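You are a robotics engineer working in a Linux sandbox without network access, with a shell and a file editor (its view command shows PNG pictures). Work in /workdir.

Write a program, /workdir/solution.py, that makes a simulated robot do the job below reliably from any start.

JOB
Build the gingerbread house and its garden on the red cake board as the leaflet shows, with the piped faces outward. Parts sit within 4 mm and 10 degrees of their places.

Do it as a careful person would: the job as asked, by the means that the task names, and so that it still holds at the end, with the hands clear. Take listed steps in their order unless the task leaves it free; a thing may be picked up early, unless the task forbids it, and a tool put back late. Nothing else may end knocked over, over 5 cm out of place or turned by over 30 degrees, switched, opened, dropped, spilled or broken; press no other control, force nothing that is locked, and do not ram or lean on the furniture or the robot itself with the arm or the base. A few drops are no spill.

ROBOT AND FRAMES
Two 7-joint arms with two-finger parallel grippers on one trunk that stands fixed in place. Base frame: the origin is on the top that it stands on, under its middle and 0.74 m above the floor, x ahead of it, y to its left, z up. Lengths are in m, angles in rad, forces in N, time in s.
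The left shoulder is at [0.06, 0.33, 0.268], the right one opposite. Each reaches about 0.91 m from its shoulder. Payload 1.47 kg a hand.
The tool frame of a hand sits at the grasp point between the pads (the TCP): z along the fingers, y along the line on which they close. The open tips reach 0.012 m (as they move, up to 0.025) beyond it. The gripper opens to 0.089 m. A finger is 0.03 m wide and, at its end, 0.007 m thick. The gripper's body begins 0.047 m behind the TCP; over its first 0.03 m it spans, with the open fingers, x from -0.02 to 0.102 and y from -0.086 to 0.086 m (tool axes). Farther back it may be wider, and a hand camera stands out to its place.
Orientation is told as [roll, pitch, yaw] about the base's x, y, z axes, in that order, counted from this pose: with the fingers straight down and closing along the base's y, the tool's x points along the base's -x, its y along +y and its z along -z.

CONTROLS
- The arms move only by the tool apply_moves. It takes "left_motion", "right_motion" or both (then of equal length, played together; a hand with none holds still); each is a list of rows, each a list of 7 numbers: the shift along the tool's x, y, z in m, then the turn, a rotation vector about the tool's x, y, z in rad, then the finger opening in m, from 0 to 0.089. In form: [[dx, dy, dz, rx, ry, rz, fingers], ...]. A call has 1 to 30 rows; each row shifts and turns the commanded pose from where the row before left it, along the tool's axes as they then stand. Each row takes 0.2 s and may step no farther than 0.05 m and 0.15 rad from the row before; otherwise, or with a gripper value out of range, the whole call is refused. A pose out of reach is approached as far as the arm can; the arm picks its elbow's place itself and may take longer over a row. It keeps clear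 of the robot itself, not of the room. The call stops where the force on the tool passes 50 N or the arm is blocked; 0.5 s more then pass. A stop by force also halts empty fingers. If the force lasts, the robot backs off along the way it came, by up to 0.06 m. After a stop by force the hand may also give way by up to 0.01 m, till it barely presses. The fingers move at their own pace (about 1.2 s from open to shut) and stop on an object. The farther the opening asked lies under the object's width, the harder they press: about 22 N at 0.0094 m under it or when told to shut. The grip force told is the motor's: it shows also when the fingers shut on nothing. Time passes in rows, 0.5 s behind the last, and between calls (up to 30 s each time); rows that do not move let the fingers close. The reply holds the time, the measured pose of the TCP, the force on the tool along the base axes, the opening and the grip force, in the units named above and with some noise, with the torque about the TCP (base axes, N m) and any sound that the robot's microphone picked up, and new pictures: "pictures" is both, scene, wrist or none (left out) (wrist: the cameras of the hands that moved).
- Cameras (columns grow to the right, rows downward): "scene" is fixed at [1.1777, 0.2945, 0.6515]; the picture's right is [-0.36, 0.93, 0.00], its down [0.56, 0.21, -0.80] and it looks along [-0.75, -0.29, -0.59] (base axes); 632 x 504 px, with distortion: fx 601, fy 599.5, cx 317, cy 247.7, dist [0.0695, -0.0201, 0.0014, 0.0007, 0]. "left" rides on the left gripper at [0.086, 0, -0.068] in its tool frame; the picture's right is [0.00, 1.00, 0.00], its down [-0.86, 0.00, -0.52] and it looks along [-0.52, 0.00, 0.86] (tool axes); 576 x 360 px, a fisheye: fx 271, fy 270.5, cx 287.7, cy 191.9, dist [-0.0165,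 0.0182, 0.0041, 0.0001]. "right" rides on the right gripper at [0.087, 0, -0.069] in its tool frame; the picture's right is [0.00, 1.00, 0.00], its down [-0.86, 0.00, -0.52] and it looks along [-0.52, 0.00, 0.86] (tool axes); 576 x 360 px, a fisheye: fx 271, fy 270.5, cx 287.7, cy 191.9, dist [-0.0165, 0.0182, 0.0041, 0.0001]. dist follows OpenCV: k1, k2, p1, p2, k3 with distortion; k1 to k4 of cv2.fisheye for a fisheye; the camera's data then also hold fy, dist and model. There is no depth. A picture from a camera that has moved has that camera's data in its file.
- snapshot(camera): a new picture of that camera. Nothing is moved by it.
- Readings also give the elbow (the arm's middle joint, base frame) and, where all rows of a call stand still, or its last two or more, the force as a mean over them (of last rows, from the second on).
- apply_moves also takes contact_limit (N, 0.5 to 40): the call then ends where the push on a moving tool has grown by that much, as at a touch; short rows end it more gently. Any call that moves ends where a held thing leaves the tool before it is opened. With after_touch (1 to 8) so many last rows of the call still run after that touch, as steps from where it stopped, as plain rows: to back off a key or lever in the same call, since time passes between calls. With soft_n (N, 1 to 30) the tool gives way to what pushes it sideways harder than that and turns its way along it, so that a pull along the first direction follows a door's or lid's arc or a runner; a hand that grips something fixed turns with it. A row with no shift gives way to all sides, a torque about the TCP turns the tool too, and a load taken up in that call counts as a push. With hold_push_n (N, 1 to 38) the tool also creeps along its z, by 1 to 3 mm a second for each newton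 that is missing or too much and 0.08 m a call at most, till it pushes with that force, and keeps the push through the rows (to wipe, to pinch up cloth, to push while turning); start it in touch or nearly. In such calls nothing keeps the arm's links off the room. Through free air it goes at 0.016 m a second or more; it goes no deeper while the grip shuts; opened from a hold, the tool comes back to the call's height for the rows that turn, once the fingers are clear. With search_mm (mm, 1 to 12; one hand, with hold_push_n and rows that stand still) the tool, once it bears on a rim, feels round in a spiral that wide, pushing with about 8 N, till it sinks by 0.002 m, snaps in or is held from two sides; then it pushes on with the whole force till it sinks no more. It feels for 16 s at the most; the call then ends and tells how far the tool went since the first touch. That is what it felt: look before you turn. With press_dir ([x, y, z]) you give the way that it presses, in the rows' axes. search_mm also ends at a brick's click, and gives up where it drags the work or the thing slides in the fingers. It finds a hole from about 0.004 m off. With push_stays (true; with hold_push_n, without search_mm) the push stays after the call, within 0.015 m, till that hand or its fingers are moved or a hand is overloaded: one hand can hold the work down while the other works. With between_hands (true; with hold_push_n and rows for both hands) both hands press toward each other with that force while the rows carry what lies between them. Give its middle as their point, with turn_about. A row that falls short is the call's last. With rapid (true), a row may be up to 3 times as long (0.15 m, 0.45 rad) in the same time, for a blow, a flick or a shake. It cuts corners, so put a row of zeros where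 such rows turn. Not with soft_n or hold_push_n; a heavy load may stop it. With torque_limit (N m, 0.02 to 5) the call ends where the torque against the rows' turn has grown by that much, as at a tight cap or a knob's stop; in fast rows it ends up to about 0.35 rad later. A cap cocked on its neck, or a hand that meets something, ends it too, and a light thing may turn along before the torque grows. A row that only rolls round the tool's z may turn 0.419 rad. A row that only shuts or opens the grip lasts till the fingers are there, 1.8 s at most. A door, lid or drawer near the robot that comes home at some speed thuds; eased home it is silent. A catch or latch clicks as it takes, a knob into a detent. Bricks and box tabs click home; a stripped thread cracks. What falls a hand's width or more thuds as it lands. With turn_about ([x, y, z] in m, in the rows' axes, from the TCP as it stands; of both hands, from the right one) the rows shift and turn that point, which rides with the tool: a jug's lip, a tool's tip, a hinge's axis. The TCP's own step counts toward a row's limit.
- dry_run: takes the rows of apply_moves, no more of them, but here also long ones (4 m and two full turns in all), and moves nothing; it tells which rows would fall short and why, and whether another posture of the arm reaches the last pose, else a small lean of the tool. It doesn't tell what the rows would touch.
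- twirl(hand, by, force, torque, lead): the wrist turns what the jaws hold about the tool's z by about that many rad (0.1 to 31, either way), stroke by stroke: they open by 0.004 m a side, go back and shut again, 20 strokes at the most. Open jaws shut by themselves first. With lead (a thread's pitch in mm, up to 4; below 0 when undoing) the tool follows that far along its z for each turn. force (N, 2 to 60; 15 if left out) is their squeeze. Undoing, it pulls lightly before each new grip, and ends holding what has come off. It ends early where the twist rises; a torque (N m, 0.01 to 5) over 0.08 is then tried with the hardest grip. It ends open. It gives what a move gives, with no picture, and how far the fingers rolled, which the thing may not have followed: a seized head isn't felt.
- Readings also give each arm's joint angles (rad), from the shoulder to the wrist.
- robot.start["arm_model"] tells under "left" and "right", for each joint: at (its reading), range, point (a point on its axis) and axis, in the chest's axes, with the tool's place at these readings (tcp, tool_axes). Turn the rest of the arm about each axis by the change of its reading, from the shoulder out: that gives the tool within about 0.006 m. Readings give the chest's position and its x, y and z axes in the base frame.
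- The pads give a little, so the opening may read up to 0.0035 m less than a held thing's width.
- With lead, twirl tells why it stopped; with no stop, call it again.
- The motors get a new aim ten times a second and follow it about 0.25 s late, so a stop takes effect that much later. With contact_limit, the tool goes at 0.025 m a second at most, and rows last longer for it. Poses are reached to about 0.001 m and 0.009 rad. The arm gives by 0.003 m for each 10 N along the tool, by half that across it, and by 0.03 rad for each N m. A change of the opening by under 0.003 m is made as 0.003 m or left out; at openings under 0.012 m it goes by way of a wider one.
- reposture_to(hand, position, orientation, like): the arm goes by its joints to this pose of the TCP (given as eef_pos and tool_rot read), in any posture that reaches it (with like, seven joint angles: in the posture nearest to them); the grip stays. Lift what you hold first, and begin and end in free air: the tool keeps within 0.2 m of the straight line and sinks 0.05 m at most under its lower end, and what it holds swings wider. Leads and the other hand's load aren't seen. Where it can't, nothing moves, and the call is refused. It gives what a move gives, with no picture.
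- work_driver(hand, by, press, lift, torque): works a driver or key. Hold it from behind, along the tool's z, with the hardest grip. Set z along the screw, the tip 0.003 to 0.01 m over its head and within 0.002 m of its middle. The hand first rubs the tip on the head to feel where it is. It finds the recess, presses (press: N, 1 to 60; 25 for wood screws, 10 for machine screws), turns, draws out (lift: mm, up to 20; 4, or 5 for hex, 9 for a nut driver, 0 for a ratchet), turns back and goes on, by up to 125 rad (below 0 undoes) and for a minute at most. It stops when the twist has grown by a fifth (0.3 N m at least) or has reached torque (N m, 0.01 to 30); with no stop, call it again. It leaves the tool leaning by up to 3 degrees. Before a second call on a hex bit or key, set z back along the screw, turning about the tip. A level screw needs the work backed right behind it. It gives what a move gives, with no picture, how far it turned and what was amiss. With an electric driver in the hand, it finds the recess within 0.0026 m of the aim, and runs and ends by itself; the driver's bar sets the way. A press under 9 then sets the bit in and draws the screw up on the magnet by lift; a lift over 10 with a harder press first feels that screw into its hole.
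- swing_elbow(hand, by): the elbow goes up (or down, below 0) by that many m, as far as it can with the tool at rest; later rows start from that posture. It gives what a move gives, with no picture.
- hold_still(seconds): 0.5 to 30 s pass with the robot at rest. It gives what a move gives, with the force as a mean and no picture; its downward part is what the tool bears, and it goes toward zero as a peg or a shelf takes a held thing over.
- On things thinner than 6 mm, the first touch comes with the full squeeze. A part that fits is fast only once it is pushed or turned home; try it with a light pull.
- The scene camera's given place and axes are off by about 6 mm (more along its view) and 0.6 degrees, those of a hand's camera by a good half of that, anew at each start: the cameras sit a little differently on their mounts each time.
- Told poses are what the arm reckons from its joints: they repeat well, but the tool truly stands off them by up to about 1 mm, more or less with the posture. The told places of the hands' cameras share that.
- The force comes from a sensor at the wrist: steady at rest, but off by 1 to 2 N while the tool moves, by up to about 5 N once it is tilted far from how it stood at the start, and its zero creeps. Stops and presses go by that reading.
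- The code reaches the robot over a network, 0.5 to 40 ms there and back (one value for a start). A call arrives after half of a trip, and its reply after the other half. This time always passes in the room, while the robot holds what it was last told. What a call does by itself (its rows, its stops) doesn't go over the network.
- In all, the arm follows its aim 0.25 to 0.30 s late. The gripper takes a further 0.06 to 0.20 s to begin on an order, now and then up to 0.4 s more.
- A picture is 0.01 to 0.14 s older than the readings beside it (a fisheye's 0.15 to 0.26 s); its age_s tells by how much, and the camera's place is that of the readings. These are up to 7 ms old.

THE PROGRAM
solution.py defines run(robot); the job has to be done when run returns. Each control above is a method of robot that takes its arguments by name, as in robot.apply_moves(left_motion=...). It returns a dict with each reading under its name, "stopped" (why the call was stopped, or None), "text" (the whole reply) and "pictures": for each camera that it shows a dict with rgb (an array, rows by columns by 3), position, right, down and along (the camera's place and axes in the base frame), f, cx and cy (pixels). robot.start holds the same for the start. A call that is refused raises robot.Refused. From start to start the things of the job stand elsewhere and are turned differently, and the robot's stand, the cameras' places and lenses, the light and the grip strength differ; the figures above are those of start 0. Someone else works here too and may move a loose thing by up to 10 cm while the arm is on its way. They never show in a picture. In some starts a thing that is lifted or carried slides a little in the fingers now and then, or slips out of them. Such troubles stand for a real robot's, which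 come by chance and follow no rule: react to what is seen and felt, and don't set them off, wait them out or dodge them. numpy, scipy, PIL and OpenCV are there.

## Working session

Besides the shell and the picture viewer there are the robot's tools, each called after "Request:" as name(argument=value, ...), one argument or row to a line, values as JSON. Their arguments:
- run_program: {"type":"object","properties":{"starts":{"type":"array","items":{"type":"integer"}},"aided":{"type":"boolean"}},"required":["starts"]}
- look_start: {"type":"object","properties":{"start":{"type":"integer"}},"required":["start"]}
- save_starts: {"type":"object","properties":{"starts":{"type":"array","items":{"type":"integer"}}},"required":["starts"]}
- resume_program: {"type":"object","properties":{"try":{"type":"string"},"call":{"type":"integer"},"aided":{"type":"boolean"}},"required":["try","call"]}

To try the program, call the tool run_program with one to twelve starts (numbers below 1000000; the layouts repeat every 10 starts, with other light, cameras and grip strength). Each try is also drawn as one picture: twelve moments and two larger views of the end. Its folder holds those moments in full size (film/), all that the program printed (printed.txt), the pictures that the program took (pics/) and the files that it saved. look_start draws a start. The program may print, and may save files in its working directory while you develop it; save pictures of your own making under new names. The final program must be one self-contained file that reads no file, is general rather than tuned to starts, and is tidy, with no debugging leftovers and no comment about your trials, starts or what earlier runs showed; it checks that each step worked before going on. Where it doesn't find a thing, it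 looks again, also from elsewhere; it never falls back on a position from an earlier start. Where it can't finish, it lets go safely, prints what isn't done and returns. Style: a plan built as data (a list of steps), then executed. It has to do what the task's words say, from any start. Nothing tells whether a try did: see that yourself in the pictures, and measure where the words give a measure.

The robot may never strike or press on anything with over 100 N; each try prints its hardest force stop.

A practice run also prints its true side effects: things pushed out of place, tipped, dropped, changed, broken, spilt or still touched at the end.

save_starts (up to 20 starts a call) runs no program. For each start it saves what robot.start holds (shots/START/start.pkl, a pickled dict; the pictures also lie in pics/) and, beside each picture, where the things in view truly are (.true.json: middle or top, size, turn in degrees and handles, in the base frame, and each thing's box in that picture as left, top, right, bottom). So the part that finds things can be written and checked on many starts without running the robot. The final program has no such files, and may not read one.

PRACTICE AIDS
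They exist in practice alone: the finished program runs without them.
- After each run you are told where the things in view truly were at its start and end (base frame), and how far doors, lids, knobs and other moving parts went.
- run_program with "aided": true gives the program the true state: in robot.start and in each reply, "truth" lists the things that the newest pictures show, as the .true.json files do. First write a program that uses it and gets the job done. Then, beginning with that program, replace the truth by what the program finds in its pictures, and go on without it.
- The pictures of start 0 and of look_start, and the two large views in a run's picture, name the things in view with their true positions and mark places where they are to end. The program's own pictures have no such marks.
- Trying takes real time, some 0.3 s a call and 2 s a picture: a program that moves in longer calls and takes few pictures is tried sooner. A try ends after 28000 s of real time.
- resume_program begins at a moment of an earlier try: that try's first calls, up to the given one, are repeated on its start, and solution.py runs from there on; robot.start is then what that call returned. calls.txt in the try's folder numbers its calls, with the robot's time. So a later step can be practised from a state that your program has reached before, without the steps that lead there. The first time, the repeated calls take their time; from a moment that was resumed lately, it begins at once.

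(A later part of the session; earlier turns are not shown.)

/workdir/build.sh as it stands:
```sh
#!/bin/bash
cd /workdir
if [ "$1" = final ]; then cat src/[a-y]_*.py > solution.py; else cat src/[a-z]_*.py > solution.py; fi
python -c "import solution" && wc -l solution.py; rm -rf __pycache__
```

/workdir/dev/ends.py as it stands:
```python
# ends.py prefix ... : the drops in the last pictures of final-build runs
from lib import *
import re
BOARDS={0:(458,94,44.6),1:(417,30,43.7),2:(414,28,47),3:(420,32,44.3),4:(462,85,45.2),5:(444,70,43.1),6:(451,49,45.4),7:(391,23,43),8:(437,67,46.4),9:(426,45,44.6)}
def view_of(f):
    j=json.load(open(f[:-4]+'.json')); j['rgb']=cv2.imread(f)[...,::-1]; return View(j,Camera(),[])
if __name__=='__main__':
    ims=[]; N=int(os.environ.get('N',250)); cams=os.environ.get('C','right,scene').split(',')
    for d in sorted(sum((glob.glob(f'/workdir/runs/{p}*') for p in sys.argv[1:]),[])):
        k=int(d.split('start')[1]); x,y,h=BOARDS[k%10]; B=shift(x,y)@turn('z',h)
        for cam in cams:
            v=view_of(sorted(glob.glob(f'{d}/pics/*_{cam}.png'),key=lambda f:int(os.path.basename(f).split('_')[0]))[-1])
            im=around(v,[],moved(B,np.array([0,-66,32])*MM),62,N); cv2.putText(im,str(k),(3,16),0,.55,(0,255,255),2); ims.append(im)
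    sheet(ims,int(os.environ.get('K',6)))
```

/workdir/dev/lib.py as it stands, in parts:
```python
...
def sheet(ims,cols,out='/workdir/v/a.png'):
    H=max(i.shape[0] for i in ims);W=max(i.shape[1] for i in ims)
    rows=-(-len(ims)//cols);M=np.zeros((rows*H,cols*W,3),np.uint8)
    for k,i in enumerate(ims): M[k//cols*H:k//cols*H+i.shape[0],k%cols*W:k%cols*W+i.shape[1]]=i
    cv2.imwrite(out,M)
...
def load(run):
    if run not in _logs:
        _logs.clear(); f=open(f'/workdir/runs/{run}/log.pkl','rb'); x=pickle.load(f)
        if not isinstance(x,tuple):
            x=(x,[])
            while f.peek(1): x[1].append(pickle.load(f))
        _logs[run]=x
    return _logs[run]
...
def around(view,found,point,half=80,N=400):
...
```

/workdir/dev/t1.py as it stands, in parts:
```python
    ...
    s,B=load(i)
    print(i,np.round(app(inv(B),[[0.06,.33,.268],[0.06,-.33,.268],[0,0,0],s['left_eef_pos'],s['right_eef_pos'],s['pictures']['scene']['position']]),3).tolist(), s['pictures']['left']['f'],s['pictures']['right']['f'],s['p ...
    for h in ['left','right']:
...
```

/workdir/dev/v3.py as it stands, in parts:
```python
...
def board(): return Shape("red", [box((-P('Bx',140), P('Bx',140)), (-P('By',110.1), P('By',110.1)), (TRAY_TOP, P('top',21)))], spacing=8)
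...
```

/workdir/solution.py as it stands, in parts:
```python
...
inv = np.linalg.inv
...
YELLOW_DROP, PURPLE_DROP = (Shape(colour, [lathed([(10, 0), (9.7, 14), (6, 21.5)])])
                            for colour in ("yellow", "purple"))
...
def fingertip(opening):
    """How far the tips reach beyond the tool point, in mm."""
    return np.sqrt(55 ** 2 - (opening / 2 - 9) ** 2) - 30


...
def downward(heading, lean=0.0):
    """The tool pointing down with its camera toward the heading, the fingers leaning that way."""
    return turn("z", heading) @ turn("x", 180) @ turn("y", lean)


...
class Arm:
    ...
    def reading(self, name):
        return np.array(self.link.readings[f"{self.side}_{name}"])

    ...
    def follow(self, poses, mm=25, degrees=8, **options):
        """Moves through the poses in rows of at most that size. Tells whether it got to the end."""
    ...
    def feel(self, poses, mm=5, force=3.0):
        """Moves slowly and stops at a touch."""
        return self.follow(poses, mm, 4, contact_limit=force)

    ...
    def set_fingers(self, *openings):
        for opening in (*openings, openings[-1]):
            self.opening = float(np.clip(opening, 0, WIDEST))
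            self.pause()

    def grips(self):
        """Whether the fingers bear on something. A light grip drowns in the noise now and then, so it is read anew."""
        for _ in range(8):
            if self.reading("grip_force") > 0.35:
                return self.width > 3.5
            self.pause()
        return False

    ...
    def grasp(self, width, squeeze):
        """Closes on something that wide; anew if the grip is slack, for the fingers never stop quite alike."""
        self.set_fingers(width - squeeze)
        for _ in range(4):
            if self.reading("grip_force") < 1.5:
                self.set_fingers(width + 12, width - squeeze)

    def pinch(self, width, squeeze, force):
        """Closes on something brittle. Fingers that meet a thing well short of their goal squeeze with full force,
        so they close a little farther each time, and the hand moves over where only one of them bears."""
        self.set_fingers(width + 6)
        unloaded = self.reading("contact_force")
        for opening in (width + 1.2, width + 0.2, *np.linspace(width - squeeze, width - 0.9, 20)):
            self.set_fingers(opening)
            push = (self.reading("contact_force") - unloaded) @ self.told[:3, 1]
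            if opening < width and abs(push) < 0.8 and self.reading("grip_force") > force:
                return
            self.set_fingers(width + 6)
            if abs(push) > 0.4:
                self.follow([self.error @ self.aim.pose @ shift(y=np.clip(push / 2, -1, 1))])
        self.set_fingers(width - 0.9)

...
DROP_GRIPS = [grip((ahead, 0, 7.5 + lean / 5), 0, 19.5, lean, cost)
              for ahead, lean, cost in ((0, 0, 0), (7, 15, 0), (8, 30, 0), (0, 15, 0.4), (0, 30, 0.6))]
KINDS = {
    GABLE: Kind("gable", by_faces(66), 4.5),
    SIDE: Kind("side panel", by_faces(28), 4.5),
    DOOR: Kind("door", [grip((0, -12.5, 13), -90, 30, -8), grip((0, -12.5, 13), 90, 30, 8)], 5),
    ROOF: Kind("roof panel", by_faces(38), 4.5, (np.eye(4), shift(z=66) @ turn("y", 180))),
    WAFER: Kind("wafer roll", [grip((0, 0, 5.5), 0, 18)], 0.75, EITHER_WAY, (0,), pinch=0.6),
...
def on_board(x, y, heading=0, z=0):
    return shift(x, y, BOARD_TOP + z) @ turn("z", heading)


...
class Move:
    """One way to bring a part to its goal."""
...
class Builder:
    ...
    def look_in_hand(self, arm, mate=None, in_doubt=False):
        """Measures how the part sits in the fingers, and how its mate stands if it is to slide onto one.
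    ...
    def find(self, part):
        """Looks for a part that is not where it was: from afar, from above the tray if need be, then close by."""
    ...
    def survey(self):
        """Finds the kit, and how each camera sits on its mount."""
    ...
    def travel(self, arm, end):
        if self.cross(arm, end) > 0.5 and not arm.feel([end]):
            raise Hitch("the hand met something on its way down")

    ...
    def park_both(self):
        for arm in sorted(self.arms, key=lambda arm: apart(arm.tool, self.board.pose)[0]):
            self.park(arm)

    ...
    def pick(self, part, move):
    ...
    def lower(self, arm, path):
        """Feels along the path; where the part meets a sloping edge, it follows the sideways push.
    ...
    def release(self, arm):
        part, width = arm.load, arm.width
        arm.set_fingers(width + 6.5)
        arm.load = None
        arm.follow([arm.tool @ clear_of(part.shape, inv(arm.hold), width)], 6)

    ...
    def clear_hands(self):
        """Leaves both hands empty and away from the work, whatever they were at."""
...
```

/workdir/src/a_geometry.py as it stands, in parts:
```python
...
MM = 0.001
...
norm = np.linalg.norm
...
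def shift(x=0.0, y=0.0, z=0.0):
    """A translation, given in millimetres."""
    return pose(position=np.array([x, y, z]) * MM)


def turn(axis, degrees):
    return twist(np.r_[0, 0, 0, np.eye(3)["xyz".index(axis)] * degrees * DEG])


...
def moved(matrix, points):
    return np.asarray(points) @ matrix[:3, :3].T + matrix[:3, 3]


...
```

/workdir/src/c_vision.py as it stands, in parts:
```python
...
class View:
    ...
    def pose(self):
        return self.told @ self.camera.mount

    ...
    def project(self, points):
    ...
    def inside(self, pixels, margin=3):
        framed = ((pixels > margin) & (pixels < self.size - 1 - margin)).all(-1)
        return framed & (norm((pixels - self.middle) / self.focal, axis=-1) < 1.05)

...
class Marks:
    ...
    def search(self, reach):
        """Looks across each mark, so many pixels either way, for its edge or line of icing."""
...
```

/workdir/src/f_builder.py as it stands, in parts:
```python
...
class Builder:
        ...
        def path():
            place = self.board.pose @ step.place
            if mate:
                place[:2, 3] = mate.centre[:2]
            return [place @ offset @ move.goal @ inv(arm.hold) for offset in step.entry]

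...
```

View /workdir/v/a.png

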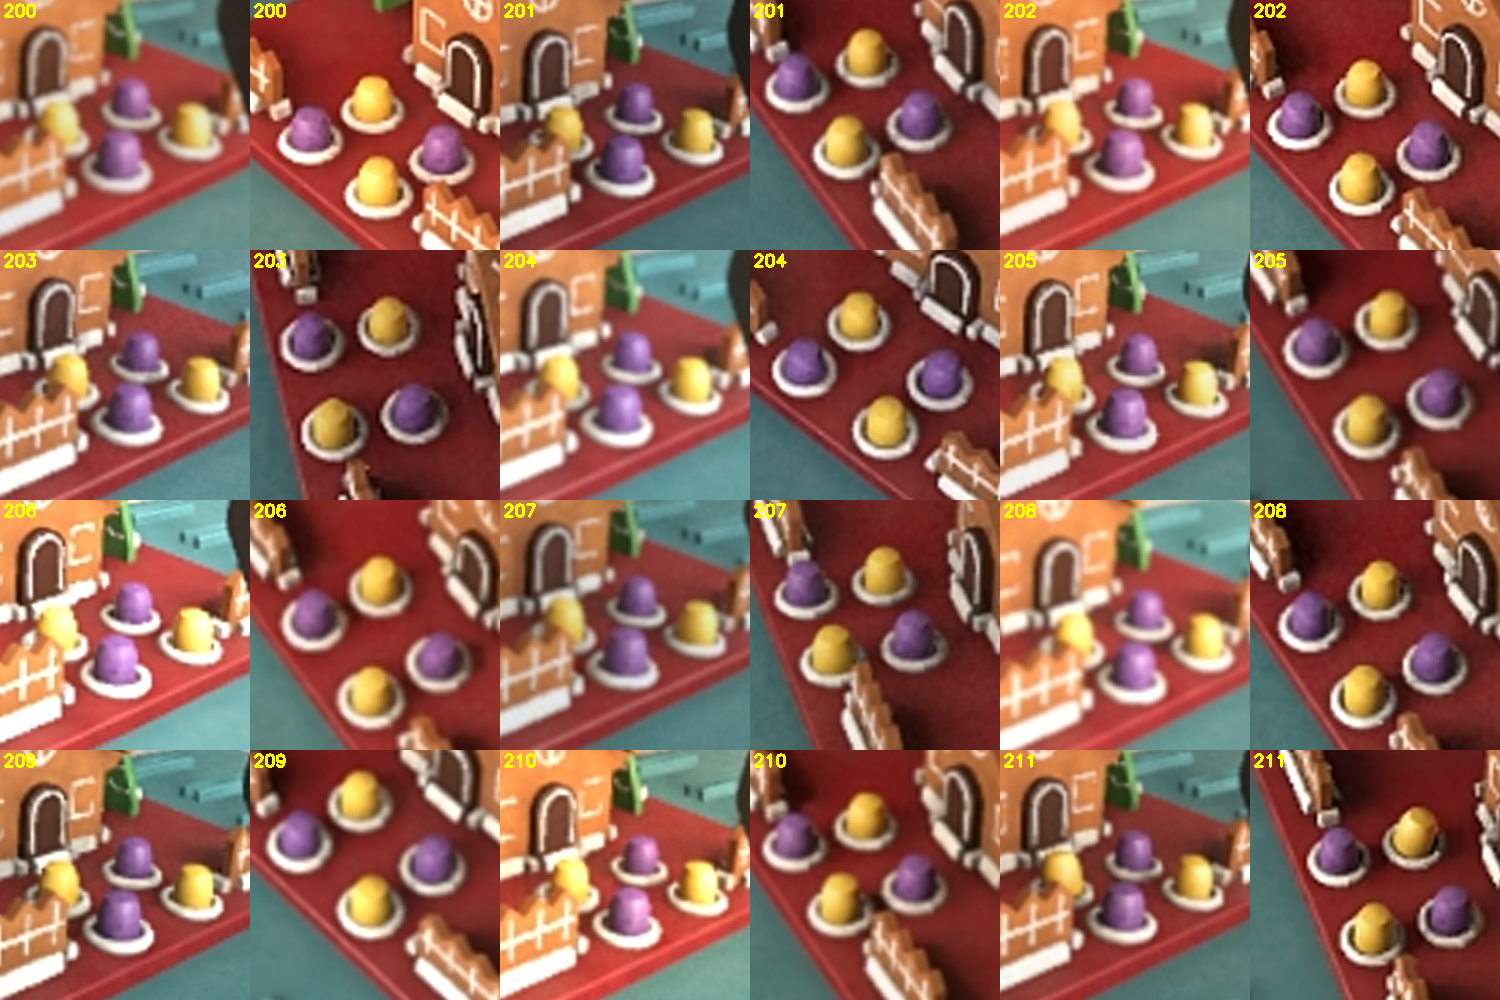

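```bash
cd /workdir/dev && cat > t.py <<'EOF'
from ends import *
d='/workdir/runs/039_start211'; x,y,h=BOARDS[1]; B=shift(x,y)@turn('z',h); P=moved(B,np.array([-27,-48.2,33])*MM)
fs=sorted(glob.glob(f'{d}/pics/*.png'),key=lambda f:int(os.path.basename(f).split('_')[0]))[-75:]
ims=[]
for f in fs:
    v=view_of(f); dist=norm(v.pose[:3,3]-P)
    if dist<0.2 and v.inside(v.project(P)):
        im=around(v,[],P,36,370); cv2.putText(im,os.path.basename(f),(3,16),0,.55,(0,255,255),2); ims.append(im)
sheet(ims[:12],4)
EOF
python t.py
```

```text
(no output)
```

View /workdir/v/a.png

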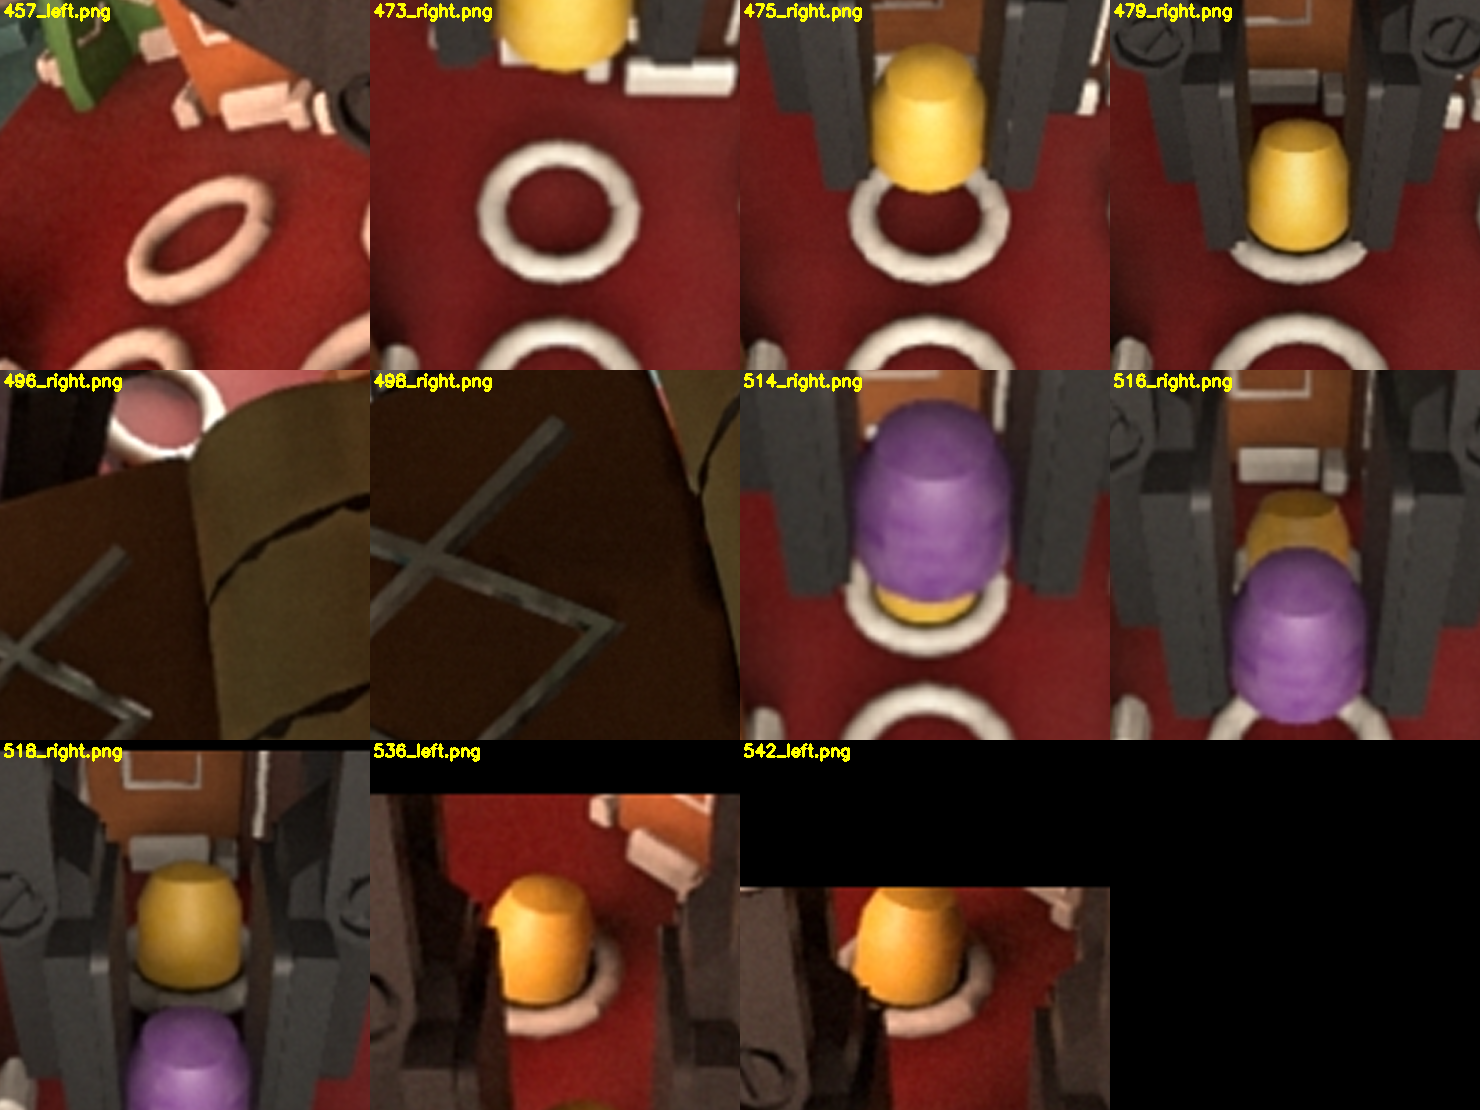

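```bash
cd /workdir && f=$(ls shots/*/pics/*scene.true.json | head -1); python -c "
import json;d=json.load(open('$f'));d=d if isinstance(d,list) else d.get('things',d);print(d[-1] if isinstance(d,list) else str(d)[-600:])"; cat dev/score.py | head -30; cp solution.py dev/final_039.py
```

```text
{'name': 'yellow fruit drop', 'centre': [0.431, -0.149, 0.021], 'size': [0.02, 0.02, 0.022], 'yaw': 45.0, 'tilt': 0, 'foot_top_z': [0.01, 0.032], 'box': [226, 234, 239, 249]}
# score.py runs... : true errors of the parts at the last photograph of aided runs
from lib import *
def score(th):
    b=[t for t in th if 'board' in t['name']][0]; best=None
    for dy in np.arange(-.5,.51,.1):
        B=pose(position=(*b['centre'][:2],0))@turn('z',b['yaw']+dy); E=[]
        for t in th:
            c=[]
            for s in PLAN:
                if KINDS[s.shape].name.split()[0] in t['name']:
                    P=moved(B@s.place,s.shape.centre-(0,0,.001*(s.shape is FENCE))); y=rotvec(B)[2]/DEG+np.arctan2(s.place[1,0],s.place[0,0])/DEG
                    per=1e-9 if 'drop' in t['name'] else 360 if s.shape in(GABLE,SIDE,ROOF,DOOR) else 180
                    c.append((norm(P-t['centre'])/MM,abs((t['yaw']-y-90*(s.shape is WAFER)+per/2)%per-per/2),s.name))
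            if c: E.append(min(c))
        if best is None or sum(e[0]**2 for e in E)<sum(e[0]**2 for e in best): best=E
    return '%d parts, worst %.1f mm %s, %.0f deg'%(len({e[2] for e in best}),max(best)[0],max(best)[2],max(e[1] for e in best))
if __name__=='__main__':
  for a in sys.argv[1:]:
    for r in sorted(glob.glob(f'/workdir/runs/{a}*/log.pkl')):
        run=r.split('/')[-2]; _,log=load(run)
        th=[x[2]['truth'] for x in log if not isinstance(x[2],str) and 'state' in x[1]][-1]
        print(run,score(th),'tilt',max(t['tilt'] for t in th if 'roof' not in t['name'] and 'wafer' not in t['name']),[x[2]['heard'] for x in log if 'heard' in x[2]])
```

```bash
cd /workdir && cat > dev/exp_drop.txt <<'EOF'


def run(robot):
    b = Builder(robot); b.survey(); f = open('exp.txt', 'w')
    part, arm, kind = b.parts[3], b.arms[1], KINDS[YELLOW_DROP]
    ring_, flat = on_board(-27, -48.2), on_board(0, -68)
    g = DROP_GRIPS[0]; move = Move(arm, g, turn("z", -90) @ g.tool, np.eye(4))
    def truth():
        t = [t for t in b.link.readings['truth'] if 'drop' in t['name']]
        return (t[0]['tilt'], t[0]['size']) if t else (-1, None)
    calls = []
    call = b.link.call
    def spy(c, **a):
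        r = call(c, **a); calls.append(r); return r
    b.link.call = spy
    rng = np.random.default_rng()
    trials = list(product(STRATEGIES, OFFSETS)); rng.shuffle(trials := np.array(trials, object))
    for name, off in trials:
        try:
            kind.squeeze = dict(B=6, C=9.5).get(name, 3)
            b.pick(part, move); gf = float(arm.reading('grip_force')); w = arm.width
            path = lambda o: [b.board.pose @ ring_ @ shift(y=o) @ e @ inv(arm.hold) for e in (shift(z=24), shift(z=0.2))]
            b.travel(arm, path(0)[0]); b.look_in_hand(arm)
            calls.clear(); f0 = arm.reading('contact_force')
            seated, touched = b.lower(arm, path(off))
            tr = ' '.join('%s(%.1f %.1f|%.1f %.1f)' % ('T' if r['stopped'] else '', *((arm.error[:3, 3] + arm.error[:3, :3] @ r['right_eef_pos'] - path(0)[1][:3, 3]) @ b.board.pose[:3, 1:3] / MM), *((r['right_contact_force'] - f0) @ b.board.pose[:3, 1:3])) for r in calls)
            held = truth()[0]
            if name == 'E':
                t = arm.tool; arm.follow([t @ shift(x=x) for x in (1.5, 1.5, -1.5, -1.5, 1.5, 1.5, 0)], 1.5)
            b.release(arm); tilt, size = truth(); after = ''
            if tilt > 5:
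                arm.set_fingers(0)
                top = b.board.pose @ ring_ @ shift(z=21 + fingertip(0)) @ downward(-90)
                arm.follow([shift(z=8) @ top], 5); arm.feel([top], 2, 4); F = arm.reading('contact_force')[2]
                arm.follow([shift(z=14) @ top], 5); after = 'pressed %s' % truth()[0]
            print(name, off, 'grip %.1f w %.1f' % (gf, w), int(seated), int(touched), 'held', held, 'tilt', tilt, after, '|', tr, file=f, flush=True)
            kind.squeeze = 3
            part.pose = b.board.pose @ ring_; arm.set_fingers(34)
            arm.feel([shift(z=25) @ part.pose @ move.pick, part.pose @ move.pick]); arm.grasp(19.5, 3)
            end = b.board.pose @ flat @ shift(z=1) @ move.pick
            arm.follow([shift(z=16) @ arm.tool, shift(z=16) @ end], 8); arm.feel([end]); arm.set_fingers(34)
            arm.follow([shift(z=30) @ end], 8); part.pose = b.board.pose @ flat
        except Hitch as e:
            print('HITCH', name, off, e, file=f, flush=True); b.clear_hands(); b.find(part); b.park_both()
    print(size)
STRATEGIES, OFFSETS = 'ABCE', (-2.2, -1.5, -0.9, 0.9, 1.5, 2.2)
EOF
./build.sh final && cat dev/exp_drop.txt >> solution.py
```

```text
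1461 solution.py
```

Request:
run_program(
  starts=[211,200,202,204,206,208],
  aided=true,
)

```text
start 211: the program ran to its end; ended at 924 s after 694 calls; force stops 0; side effects: none; picture: runs/040_start211/film.png
truly, at the start (base frame, m): red cake board middle [0.417, 0.03, 0.02], turned 44.0 degrees; gingerbread gable middle [0.175, -0.056, 0.058], turned 44.0 degrees; gingerbread gable middle [0.515, 0.268, 0.058], turned 44.0 degrees; gingerbread roof panel middle [0.219, -0.103, 0.043], turned 44.0 degrees; gingerbread roof panel middle [0.56, 0.221, 0.043], turned 44.0 degrees; gingerbread side panel middle [0.286, -0.13, 0.036], turned 44.0 degrees; gingerbread side panel middle [0.583, 0.153, 0.036], turned 44.0 degrees; chocolate door middle [0.143, -0.176, 0.033], turned 44.0 degrees; forked tree biscuit middle [0.213, -0.199, 0.043], turned 44.0 degrees; pointed tree biscuit middle [0.266, -0.239, 0.052], turned 44.0 degrees; gingerbread fence middle [0.334, -0.173, 0.026], turned 44.0 degrees; forked tree biscuit middle [0.655, 0.222, 0.043], turned 44.0 degrees; pointed tree biscuit middle [0.693, 0.168, 0.052], turned 44.0 degrees; gingerbread fence middle [0.624, 0.103, 0.026], turned 44.0 degrees; wafer roll middle [0.531, -0.09, 0.019], turned -46.0 degrees; yellow fruit drop middle [0.386, -0.213, 0.021], turned 44.0 degrees
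truly, at the end (base frame, m): red cake board middle [0.418, 0.028, 0.02], turned 44.0 degrees; gingerbread gable middle [0.175, -0.056, 0.058], turned 44.0 degrees; gingerbread gable middle [0.515, 0.268, 0.058], turned 44.0 degrees; gingerbread roof panel middle [0.219, -0.103, 0.043], turned 44.0 degrees; gingerbread roof panel middle [0.56, 0.221, 0.043], turned 44.0 degrees; gingerbread side panel middle [0.286, -0.13, 0.036], turned 44.0 degrees; gingerbread side panel middle [0.583, 0.153, 0.036], turned 44.0 degrees; chocolate door middle [0.143, -0.176, 0.033], turned 44.0 degrees; forked tree biscuit middle [0.213, -0.199, 0.043], turned 44.0 degrees; pointed tree biscuit middle [0.266, -0.239, 0.052], turned 44.0 degrees; gingerbread fence middle [0.334, -0.173, 0.026], turned 44.0 degrees; forked tree biscuit middle [0.655, 0.222, 0.043], turned 44.0 degrees; pointed tree biscuit middle [0.693, 0.168, 0.052], turned 44.0 degrees; gingerbread fence middle [0.624, 0.103, 0.026], turned 44.0 degrees; wafer roll middle [0.531, -0.09, 0.019], turned -46.0 degrees; yellow fruit drop middle [0.465, -0.022, 0.033], turned 34.0 degrees
[0.02, 0.02, 0.022]

start 200: the program ran to its end; ended at 919 s after 675 calls; force stops 0; side effects: none; picture: runs/040_start200/film.png
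truly, at the start (base frame, m): red cake board middle [0.458, 0.094, 0.02], turned 45.0 degrees; gingerbread gable middle [0.217, 0.004, 0.058], turned 45.0 degrees; gingerbread gable middle [0.552, 0.334, 0.058], turned 45.0 degrees; gingerbread roof panel middle [0.262, -0.042, 0.043], turned 45.0 degrees; gingerbread roof panel middle [0.597, 0.288, 0.043], turned 45.0 degrees; gingerbread side panel middle [0.329, -0.067, 0.036], turned 45.0 degrees; gingerbread side panel middle [0.621, 0.22, 0.036], turned 45.0 degrees; chocolate door middle [0.187, -0.116, 0.033], turned 45.0 degrees; forked tree biscuit middle [0.258, -0.137, 0.043], turned 45.0 degrees; pointed tree biscuit middle [0.311, -0.177, 0.052], turned 45.0 degrees; gingerbread fence middle [0.378, -0.11, 0.026], turned 45.0 degrees; forked tree biscuit middle [0.693, 0.29, 0.043], turned 45.0 degrees; pointed tree biscuit middle [0.731, 0.237, 0.052], turned 45.0 degrees; gingerbread fence middle [0.663, 0.17, 0.026], turned 45.0 degrees; wafer roll middle [0.573, -0.023, 0.019], turned -45.0 degrees; yellow fruit drop middle [0.431, -0.149, 0.021], turned 45.0 degrees
truly, at the end (base frame, m): red cake board middle [0.458, 0.094, 0.02], turned 45.0 degrees; gingerbread gable middle [0.217, 0.004, 0.058], turned 45.0 degrees; gingerbread gable middle [0.552, 0.334, 0.058], turned 45.0 degrees; gingerbread roof panel middle [0.262, -0.042, 0.043], turned 45.0 degrees; gingerbread roof panel middle [0.597, 0.288, 0.043], turned 45.0 degrees; gingerbread side panel middle [0.329, -0.067, 0.036], turned 45.0 degrees; gingerbread side panel middle [0.621, 0.22, 0.036], turned 45.0 degrees; chocolate door middle [0.187, -0.116, 0.033], turned 45.0 degrees; forked tree biscuit middle [0.258, -0.137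, 0.043], turned 45.0 degrees; pointed tree biscuit middle [0.311, -0.177, 0.052], turned 45.0 degrees; gingerbread fence middle [0.378, -0.11, 0.026], turned 45.0 degrees; forked tree biscuit middle [0.693, 0.29, 0.043], turned 45.0 degrees; pointed tree biscuit middle [0.731, 0.237, 0.052], turned 45.0 degrees; gingerbread fence middle [0.663, 0.17, 0.026], turned 45.0 degrees; wafer roll middle [0.573, -0.023, 0.019], turned -45.0 degrees; yellow fruit drop middle [0.506, 0.047, 0.033], turned 53.0 degrees
[0.02, 0.02, 0.022]

start 202: the program ran to its end; ended at 932 s after 698 calls; force stops 0; side effects: none; picture: runs/040_start202/film.png
truly, at the start (base frame, m): red cake board middle [0.414, 0.028, 0.02], turned 47.0 degrees; gingerbread gable middle [0.177, -0.073, 0.058], turned 47.0 degrees; gingerbread gable middle [0.498, 0.271, 0.058], turned 47.0 degrees; gingerbread roof panel middle [0.225, -0.117, 0.043], turned 47.0 degrees; gingerbread roof panel middle [0.545, 0.227, 0.043], turned 47.0 degrees; gingerbread side panel middle [0.293, -0.139, 0.036], turned 47.0 degrees; gingerbread side panel middle [0.572, 0.161, 0.036], turned 47.0 degrees; chocolate door middle [0.154, -0.194, 0.033], turned 47.0 degrees; forked tree biscuit middle [0.225, -0.213, 0.043], turned 47.0 degrees; pointed tree biscuit middle [0.279, -0.25, 0.052], turned 47.0 degrees; gingerbread fence middle [0.344, -0.18, 0.026], turned 47.0 degrees; forked tree biscuit middle [0.64, 0.234, 0.043], turned 47.0 degrees; pointed tree biscuit middle [0.681, 0.182, 0.052], turned 47.0 degrees; gingerbread fence middle [0.617, 0.113, 0.026], turned 47.0 degrees; wafer roll middle [0.535, -0.085, 0.019], turned -43.0 degrees; yellow fruit drop middle [0.398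, -0.217, 0.021], turned 47.0 degrees
truly, at the end (base frame, m): red cake board middle [0.414, 0.028, 0.02], turned 47.0 degrees; gingerbread gable middle [0.177, -0.073, 0.058], turned 47.0 degrees; gingerbread gable middle [0.498, 0.271, 0.058], turned 47.0 degrees; gingerbread roof panel middle [0.225, -0.117, 0.043], turned 47.0 degrees; gingerbread roof panel middle [0.545, 0.227, 0.043], turned 47.0 degrees; gingerbread side panel middle [0.293, -0.139, 0.036], turned 47.0 degrees; gingerbread side panel middle [0.572, 0.161, 0.036], turned 47.0 degrees; chocolate door middle [0.154, -0.194, 0.033], turned 47.0 degrees; forked tree biscuit middle [0.225, -0.213, 0.043], turned 47.0 degrees; pointed tree biscuit middle [0.279, -0.25, 0.052], turned 47.0 degrees; gingerbread fence middle [0.344, -0.18, 0.026], turned 47.0 degrees; forked tree biscuit middle [0.64, 0.234, 0.043], turned 47.0 degrees; pointed tree biscuit middle [0.681, 0.182, 0.052], turned 47.0 degrees; gingerbread fence middle [0.617, 0.113, 0.026], turned 47.0 degrees; wafer roll middle [0.535, -0.085, 0.019], turned -43.0 degrees; yellow fruit drop middle [0.464, -0.019, 0.033], turned 38.0 degrees
[0.02, 0.02, 0.022]

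start 204: the program ran to its end; ended at 932 s after 677 calls; force stops 0; side effects: none; picture: runs/040_start204/film.png
truly, at the start (base frame, m): red cake board middle [0.462, 0.085, 0.02], turned 45.0 degrees; gingerbread gable middle [0.222, -0.007, 0.058], turned 45.0 degrees; gingerbread gable middle [0.553, 0.326, 0.058], turned 45.0 degrees; gingerbread roof panel middle [0.268, -0.053, 0.043], turned 45.0 degrees; gingerbread roof panel middle [0.599, 0.28, 0.043], turned 45.0 degrees; gingerbread side panel middle [0.335, -0.077, 0.036], turned 45.0 degrees; gingerbread side panel middle [0.624, 0.213, 0.036], turned 45.0 degrees; chocolate door middle [0.193, -0.127, 0.033], turned 45.0 degrees; forked tree biscuit middle [0.264, -0.148, 0.043], turned 45.0 degrees; pointed tree biscuit middle [0.317, -0.187, 0.052], turned 45.0 degrees; gingerbread fence middle [0.384, -0.12, 0.026], turned 45.0 degrees; forked tree biscuit middle [0.695, 0.284, 0.043], turned 45.0 degrees; pointed tree biscuit middle [0.734, 0.231, 0.052], turned 45.0 degrees; gingerbread fence middle [0.667, 0.164, 0.026], turned 45.0 degrees; wafer roll middle [0.579, -0.031, 0.019], turned -45.0 degrees; yellow fruit drop middle [0.437, -0.159, 0.021], turned 45.0 degrees
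truly, at the end (base frame, m): red cake board middle [0.462, 0.085, 0.02], turned 45.0 degrees; gingerbread gable middle [0.222, -0.007, 0.058], turned 45.0 degrees; gingerbread gable middle [0.553, 0.326, 0.058], turned 45.0 degrees; gingerbread roof panel middle [0.268, -0.053, 0.043], turned 45.0 degrees; gingerbread roof panel middle [0.599, 0.28, 0.043], turned 45.0 degrees; gingerbread side panel middle [0.335, -0.077, 0.036], turned 45.0 degrees; gingerbread side panel middle [0.624, 0.213, 0.036], turned 45.0 degrees; chocolate door middle [0.193, -0.127, 0.033], turned 45.0 degrees; forked tree biscuit middle [0.264, -0.148, 0.043], turned 45.0 degrees; pointed tree biscuit middle [0.317, -0.187, 0.052], turned 45.0 degrees; gingerbread fence middle [0.384, -0.12, 0.026], turned 45.0 degrees; forked tree biscuit middle [0.695, 0.284, 0.043], turned 45.0 degrees; pointed tree biscuit middle [0.734, 0.231, 0.052], turned 45.0 degrees; gingerbread fence middle [0.667, 0.164, 0.026], turned 45.0 degrees; wafer roll middle [0.579, -0.031, 0.019], turned -45.0 degrees; yellow fruit drop middle [0.513, 0.033, 0.033], turned 34.0 degrees
[0.02, 0.02, 0.022]

start 206: the program ran to its end; ended at 923 s after 711 calls; force stops 0; side effects: none; picture: runs/040_start206/film.png
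truly, at the start (base frame, m): red cake board middle [0.451, 0.049, 0.02], turned 45.0 degrees; gingerbread gable middle [0.211, -0.044, 0.058], turned 45.0 degrees; gingerbread gable middle [0.541, 0.291, 0.058], turned 45.0 degrees; gingerbread roof panel middle [0.258, -0.09, 0.043], turned 45.0 degrees; gingerbread roof panel middle [0.587, 0.245, 0.043], turned 45.0 degrees; gingerbread side panel middle [0.325, -0.114, 0.036], turned 45.0 degrees; gingerbread side panel middle [0.613, 0.178, 0.036], turned 45.0 degrees; chocolate door middle [0.184, -0.165, 0.033], turned 45.0 degrees; forked tree biscuit middle [0.255, -0.185, 0.043], turned 45.0 degrees; pointed tree biscuit middle [0.308, -0.224, 0.052], turned 45.0 degrees; gingerbread fence middle [0.375, -0.156, 0.026], turned 45.0 degrees; forked tree biscuit middle [0.683, 0.249, 0.043], turned 45.0 degrees; pointed tree biscuit middle [0.722, 0.197, 0.052], turned 45.0 degrees; gingerbread fence middle [0.655, 0.129, 0.026], turned 45.0 degrees; wafer roll middle [0.569, -0.066, 0.019], turned -45.0 degrees; yellow fruit drop middle [0.428, -0.195, 0.021], turned 45.0 degrees
truly, at the end (base frame, m): red cake board middle [0.452, 0.05, 0.02], turned 46.0 degrees; gingerbread gable middle [0.211, -0.044, 0.058], turned 45.0 degrees; gingerbread gable middle [0.541, 0.291, 0.058], turned 45.0 degrees; gingerbread roof panel middle [0.258, -0.09, 0.043], turned 45.0 degrees; gingerbread roof panel middle [0.587, 0.245, 0.043], turned 45.0 degrees; gingerbread side panel middle [0.325, -0.114, 0.036], turned 45.0 degrees; gingerbread side panel middle [0.613, 0.178, 0.036], turned 45.0 degrees; chocolate door middle [0.184, -0.165, 0.033], turned 45.0 degrees; forked tree biscuit middle [0.255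, -0.185, 0.043], turned 45.0 degrees; pointed tree biscuit middle [0.308, -0.224, 0.052], turned 45.0 degrees; gingerbread fence middle [0.375, -0.156, 0.026], turned 45.0 degrees; forked tree biscuit middle [0.683, 0.249, 0.043], turned 45.0 degrees; pointed tree biscuit middle [0.722, 0.197, 0.052], turned 45.0 degrees; gingerbread fence middle [0.655, 0.129, 0.026], turned 45.0 degrees; wafer roll middle [0.569, -0.066, 0.019], turned -45.0 degrees; yellow fruit drop middle [0.496, 0.005, 0.033], turned 40.0 degrees
[0.02, 0.02, 0.022]

start 208: the program ran to its end; ended at 949 s after 711 calls; force stops 0; side effects: none; picture: runs/040_start208/film.png
truly, at the start (base frame, m): red cake board middle [0.437, 0.067, 0.02], turned 46.0 degrees; gingerbread gable middle [0.199, -0.031, 0.058], turned 46.0 degrees; gingerbread gable middle [0.523, 0.309, 0.058], turned 46.0 degrees; gingerbread roof panel middle [0.246, -0.076, 0.043], turned 46.0 degrees; gingerbread roof panel middle [0.57, 0.264, 0.043], turned 46.0 degrees; gingerbread side panel middle [0.314, -0.099, 0.036], turned 46.0 degrees; gingerbread side panel middle [0.597, 0.198, 0.036], turned 46.0 degrees; chocolate door middle [0.174, -0.152, 0.033], turned 46.0 degrees; forked tree biscuit middle [0.245, -0.172, 0.043], turned 46.0 degrees; pointed tree biscuit middle [0.299, -0.209, 0.052], turned 46.0 degrees; gingerbread fence middle [0.365, -0.14, 0.026], turned 46.0 degrees; forked tree biscuit middle [0.666, 0.27, 0.043], turned 46.0 degrees; pointed tree biscuit middle [0.706, 0.218, 0.052], turned 46.0 degrees; gingerbread fence middle [0.64, 0.149, 0.026], turned 46.0 degrees; wafer roll middle [0.557, -0.047, 0.019], turned -44.0 degrees; yellow fruit drop middle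 [0.419, -0.178, 0.021], turned 46.0 degrees
truly, at the end (base frame, m): red cake board middle [0.439, 0.067, 0.02], turned 47.0 degrees; gingerbread gable middle [0.199, -0.031, 0.058], turned 46.0 degrees; gingerbread gable middle [0.523, 0.309, 0.058], turned 46.0 degrees; gingerbread roof panel middle [0.246, -0.076, 0.043], turned 46.0 degrees; gingerbread roof panel middle [0.57, 0.264, 0.043], turned 46.0 degrees; gingerbread side panel middle [0.314, -0.099, 0.036], turned 46.0 degrees; gingerbread side panel middle [0.597, 0.198, 0.036], turned 46.0 degrees; chocolate door middle [0.174, -0.152, 0.033], turned 46.0 degrees; forked tree biscuit middle [0.245, -0.172, 0.043], turned 46.0 degrees; pointed tree biscuit middle [0.299, -0.209, 0.052], turned 46.0 degrees; gingerbread fence middle [0.365, -0.14, 0.026], turned 46.0 degrees; forked tree biscuit middle [0.666, 0.27, 0.043], turned 46.0 degrees; pointed tree biscuit middle [0.706, 0.218, 0.052], turned 46.0 degrees; gingerbread fence middle [0.64, 0.149, 0.026], turned 46.0 degrees; wafer roll middle [0.557, -0.047, 0.019], turned -44.0 degrees; yellow fruit drop middle [0.488, 0.021, 0.033], turned 55.0 degrees
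[0.02, 0.02, 0.022]
```

```bash
cd /workdir && ./build.sh final && cat > dev/exs.py <<'EOF'
import glob,sys,collections,re
R=collections.defaultdict(list)
for f in sorted(glob.glob(f'/workdir/runs/{sys.argv[1]}*/exp.txt')):
    for l in open(f):
        if l.startswith('HITCH'): print(l.strip()); continue
        w=l.split(); p=re.search(r'pressed (\S+)',l)
        R[w[0],float(w[1])].append(f"{w[9]}>{w[11]}"+('' if w[6]=='1' else 'U')+('' if w[7]=='1' else 'n')+(f'p{p[1]}' if p else ''))
for k in sorted(R): print(*k,' '.join(f'{x:9s}' for x in R[k]))
EOF
python dev/exs.py 040; cat runs/040*/exp.txt | awk '$12>5' | sort | cut -c1-260 | head -24
```

```text
1461 solution.py
A -2.2 16>16p15  1>18Unp18 18>18p18  16>16p0   11>19p19  18>19p19 
A -1.5 0>0n      18>18p16  16>16p15  16>16p16  18>17p16  20>20p20 
A -0.9 0>0n      0>0       0>0n      1>0       0>0       1>0      
A 0.9 0>0       0>0n      0>0n      0>0n      0>0n      0>0n     
A 1.5 0>0n      0>0n      0>0n      0>0n      0>0n      0>0n     
A 2.2 0>0n      16>16p16  0>0n      19>19p19  1>0       0>0n     
B -2.2 1>0       8>18p18   0>19Up18  1>18Up17  8>22p21   1>16np16 
B -1.5 1>17Up17  2>0U      1>18Up18  3>0       0>0       16>16p15 
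B -0.9 0>0       0>0n      0>0n      1>0       0>0       0>0      
B 0.9 1>0n      0>0n      0>0n      0>0n      0>0n      0>0n     
B 1.5 0>0n      0>0n      0>0n      0>0n      1>0       0>0n     
B 2.2 0>0n      0>0n      0>0n      15>15p15  3>16p15   0>0n     
C -2.2 0>18Up17  4>18Up17  0>0U      1>16Up15  0>17Unp16 0>19Up19 
C -1.5 0>0Un     5>18p18   1>0n      0>0       0>0n      5>18Up18 
C -0.9 0>0n      7>0       0>0n      0>0n      0>0       0>0n     
C 0.9 0>0       0>0n      0>0n      0>0n      0>0n      0>0n     
C 1.5 0>0n      0>0       0>0n      0>0n      0>0n      0>0n     
C 2.2 0>0n      0>0n      0>0n      0>0       0>0       0>0n     
E -2.2 16>16p15  14>19p18  10>18p18  13>17p15  12>19p19  15>16p15 
E -1.5 1>18Unp18 10>19p18  8>0       11>20p19  18>18p18  19>19p18 
E -0.9 0>0n      1>0       0>0       0>0n      7>0       9>0      
E 0.9 0>0n      0>0n      0>0n      0>0n      0>0n      0>0n     
E 1.5 0>0n      0>0n      0>0n      0>0n      0>0       0>0n     
E 2.2 0>0n      0>0n      0>0       0>0n      18>18p17  0>0n     
A -1.5 grip 4.4 w 19.5 1 1 held 20 tilt 20 pressed 20 | T(-1.1 3.4|0.0 -0.1) (-2.0 3.0|0.3 2.6) (-1.3 2.2|0.6 5.3) (-0.8 1.5|1.9 6.2) (-0.6 1.4|1.2 4.4)
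A -1.5 grip 5.6 w 19.2 1 1 held 18 tilt 17 pressed 16 | T(-1.3 3.8|0.1 0.3) (-1.6 3.5|-0.1 2.2) T(-1.8 3.0|-0.1 -0.0) (-1.6 2.6|0.3 4.0) (-1.1 1.7|1.2 6.0) (-0.6 0.8|2.3 4.1) (-0.3 0.6|0.7 4.7)
A -1.5 grip 5.7 w 19.2 1 1 held 16 tilt 16 pressed 16 | T(-1.4 3.9|-0.1 -0.1) (-1.1 3.6|0.4 1.3) T(-1.2 3.5|0.4 0.6) (-0.4 2.7|2.3 4.8) (0.1 1.6|3.1 6.9)
A -1.5 grip 7.6 w 19.6 1 1 held 16 tilt 16 pressed 15 | T(-1.3 3.8|0.0 0.2) (-1.4 3.8|1.4 2.2) T(-1.4 3.5|0.8 0.8) (-0.9 2.8|1.6 5.8) (-0.1 2.2|2.0 7.0) (0.2 1.8|3.0 7.5) (0.3 1.8|2.1 7.2) (0.1 1.6|2.6 8.2)
A -1.5 grip 8.2 w 19.2 1 1 held 18 tilt 18 pressed 16 | T(-1.8 3.8|-0.1 -0.3) (-1.6 3.5|0.1 1.4) T(-1.6 3.5|0.2 0.3) (-1.6 3.4|0.7 5.9) (-0.9 2.1|1.7 8.0) (-0.2 0.9|1.8 7.0) (-0.1 0.8|2.2 6.6)
A -2.2 grip 4.9 w 19.1 1 1 held 18 tilt 19 pressed 19 | T(-2.4 4.5|0.3 0.0) (-2.3 4.3|0.8 3.2) T(-1.4 2.7|1.7 0.3) (-1.4 2.2|2.7 3.8) (-1.0 1.8|2.5 6.4) (-0.9 1.4|3.6 6.5) (-0.6 1.0|2.5 6.9)
A -2.2 grip 5.5 w 19.2 1 1 held 16 tilt 16 pressed 0 | T(-2.4 4.0|0.3 -0.0) (-2.3 3.2|0.2 2.8) T(-1.5 3.0|0.2 0.3) (-1.7 2.8|2.6 5.0) (-1.3 2.1|1.6 5.6) (-0.5 1.1|3.1 5.9) (-0.5 0.9|2.0 6.5)
A -2.2 grip 7.4 w 19.2 1 1 held 11 tilt 19 pressed 19 | T(-2.1 4.6|-0.3 -0.0) (-2.1 4.6|0.3 2.2) T(-2.4 4.4|-0.4 1.1) (-2.0 3.9|-0.2 5.9) T(-1.7 2.6|-0.2 -0.4) (-1.9 2.1|1.0 3.7) (-2.0 2.1|0.2 5.0) (-2.1 2.1|0.6 5.6)
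A -2.2 grip 7.8 w 19.2 1 1 held 18 tilt 18 pressed 18 | T(-2.2 6.3|0.1 0.7) (-2.2 6.2|0.4 3.8) T(-1.6 6.0|-0.1 0.4) (-1.7 5.8|0.9 6.6) (-0.2 3.8|2.8 9.3) (0.1 2.7|4.2 11.2)
A -2.2 grip 8.8 w 19.2 1 1 held 16 tilt 16 pressed 15 | T(-2.2 4.5|-0.1 0.2) (-2.3 4.5|-0.3 2.6) T(-2.2 4.4|0.1 1.0) (-2.2 4.0|0.1 5.5) T(-1.9 4.1|0.1 0.9) (-1.9 3.8|1.1 6.5) (-0.5 2.0|2.8 7.1) (-0.3 1.5|3.7 7.2) (-0.4 1.5|3.5 7.2) (-0.3 1.5|3.6 7.3)
A -2.2 grip 8.9 w 19.2 0 0 held 1 tilt 18 pressed 18 | T(-2.4 4.7|-0.1 0.3) (-2.4 4.6|-0.5 3.4)
A 2.2 grip 5.7 w 19.2 1 1 held 19 tilt 19 pressed 19 | T(2.1 3.4|-0.1 -0.4) (2.2 3.0|-1.6 1.9) T(1.9 2.8|-1.4 0.4) (1.7 2.3|-1.2 4.2) (0.8 1.6|-0.8 6.3)
A 2.2 grip 8.5 w 19.2 1 1 held 16 tilt 16 pressed 16 | T(2.2 3.8|-0.0 -0.2) (1.9 3.3|-1.3 2.6) (1.4 2.0|-1.2 4.7) (1.2 1.6|-2.2 6.6) (1.2 1.6|-1.1 8.0)
B -1.5 grip 14.5 w 19.5 1 1 held 16 tilt 16 pressed 15 | T(-1.0 4.5|0.1 0.5) (-1.8 4.5|1.1 2.6) T(-1.8 4.1|0.4 0.9) (-1.5 3.9|-0.4 6.6) (0.5 2.3|1.6 7.5) (0.6 1.7|3.1 8.7)
B -1.5 grip 16.5 w 19.2 0 1 held 1 tilt 18 pressed 18 | T(-1.3 4.7|-0.6 0.4) (-1.3 4.7|-0.1 3.0) T(-1.6 4.7|-0.5 0.4) (-1.5 4.7|0.1 6.9) T(-1.6 4.7|-0.1 0.5) (-1.8 4.6|0.6 8.8)
B -1.5 grip 16.5 w 19.5 0 1 held 1 tilt 17 pressed 17 | T(-1.9 4.5|-0.1 0.8) (-1.4 4.5|-0.7 2.4) T(-1.3 4.5|-0.1 1.4) (-1.5 4.3|0.6 5.9) T(-2.0 4.5|0.2 1.1) (-2.3 4.4|-0.3 5.7)
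B -2.2 grip 13.3 w 19.2 1 1 held 8 tilt 22 pressed 21 | T(-2.2 4.7|0.2 0.4) (-2.1 4.6|0.4 3.8) T(-2.2 4.6|0.3 0.6) (-2.2 4.5|0.1 6.8) T(-1.5 3.7|0.8 0.7) (-1.6 3.5|1.9 4.7) T(-2.3 3.7|1.6 1.3) (-2.1 3.5|1.1 6.3)
B -2.2 grip 14.3 w 19.1 1 0 held 1 tilt 16 pressed 16 | T(-2.2 4.1|0.1 0.2) (-2.3 4.0|-0.1 3.3)
B -2.2 grip 15.5 w 19.6 0 1 held 1 tilt 18 pressed 17 | T(-2.0 4.4|0.3 0.8) (-2.3 4.3|0.6 4.0) T(-1.9 4.6|-0.0 0.4) (-2.2 4.5|0.9 8.9)
B -2.2 grip 15.9 w 19.6 0 1 held 0 tilt 19 pressed 18 | T(-2.0 4.6|0.1 1.2) (-2.1 4.6|0.0 5.0) T(-2.0 4.6|0.8 0.9) (-3.0 4.7|0.4 6.8)
B -2.2 grip 17.8 w 19.2 1 1 held 8 tilt 18 pressed 18 | T(-2.6 4.3|0.0 0.3) (-2.5 4.2|-0.8 3.2) T(-1.7 3.9|0.2 0.0) (-1.9 3.9|1.8 7.7) (-1.8 3.6|2.6 10.3) (-1.4 2.9|3.7 12.1)
B 2.2 grip 13.8 w 19.2 1 1 held 3 tilt 16 pressed 15 | T(2.4 4.2|-0.2 0.7) (2.2 4.1|0.5 2.3) T(2.4 4.0|0.1 0.6) (2.1 3.8|0.0 8.1)
B 2.2 grip 16.3 w 19.6 1 1 held 15 tilt 15 pressed 15 | T(2.3 3.8|-0.3 0.3) (2.4 3.8|-0.1 2.5) T(2.0 3.0|-0.5 0.7) (2.1 2.8|-0.6 5.7) (1.8 2.5|-0.3 6.3) (1.2 2.0|-1.9 7.5) (0.4 1.4|-1.0 6.8) (0.5 1.4|-2.2 5.7) T(0.5 1.5|-0.6 0.8)
C -1.5 grip 19.6 w 19.2 1 1 held 5 tilt 18 pressed 18 | T(-1.3 4.5|0.4 0.5) (-1.4 4.4|0.2 2.4) T(-1.3 4.3|0.1 0.2) (-1.4 4.2|0.5 6.1) T(-1.1 3.7|0.9 -0.1) (-1.4 3.8|1.1 6.8)
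```

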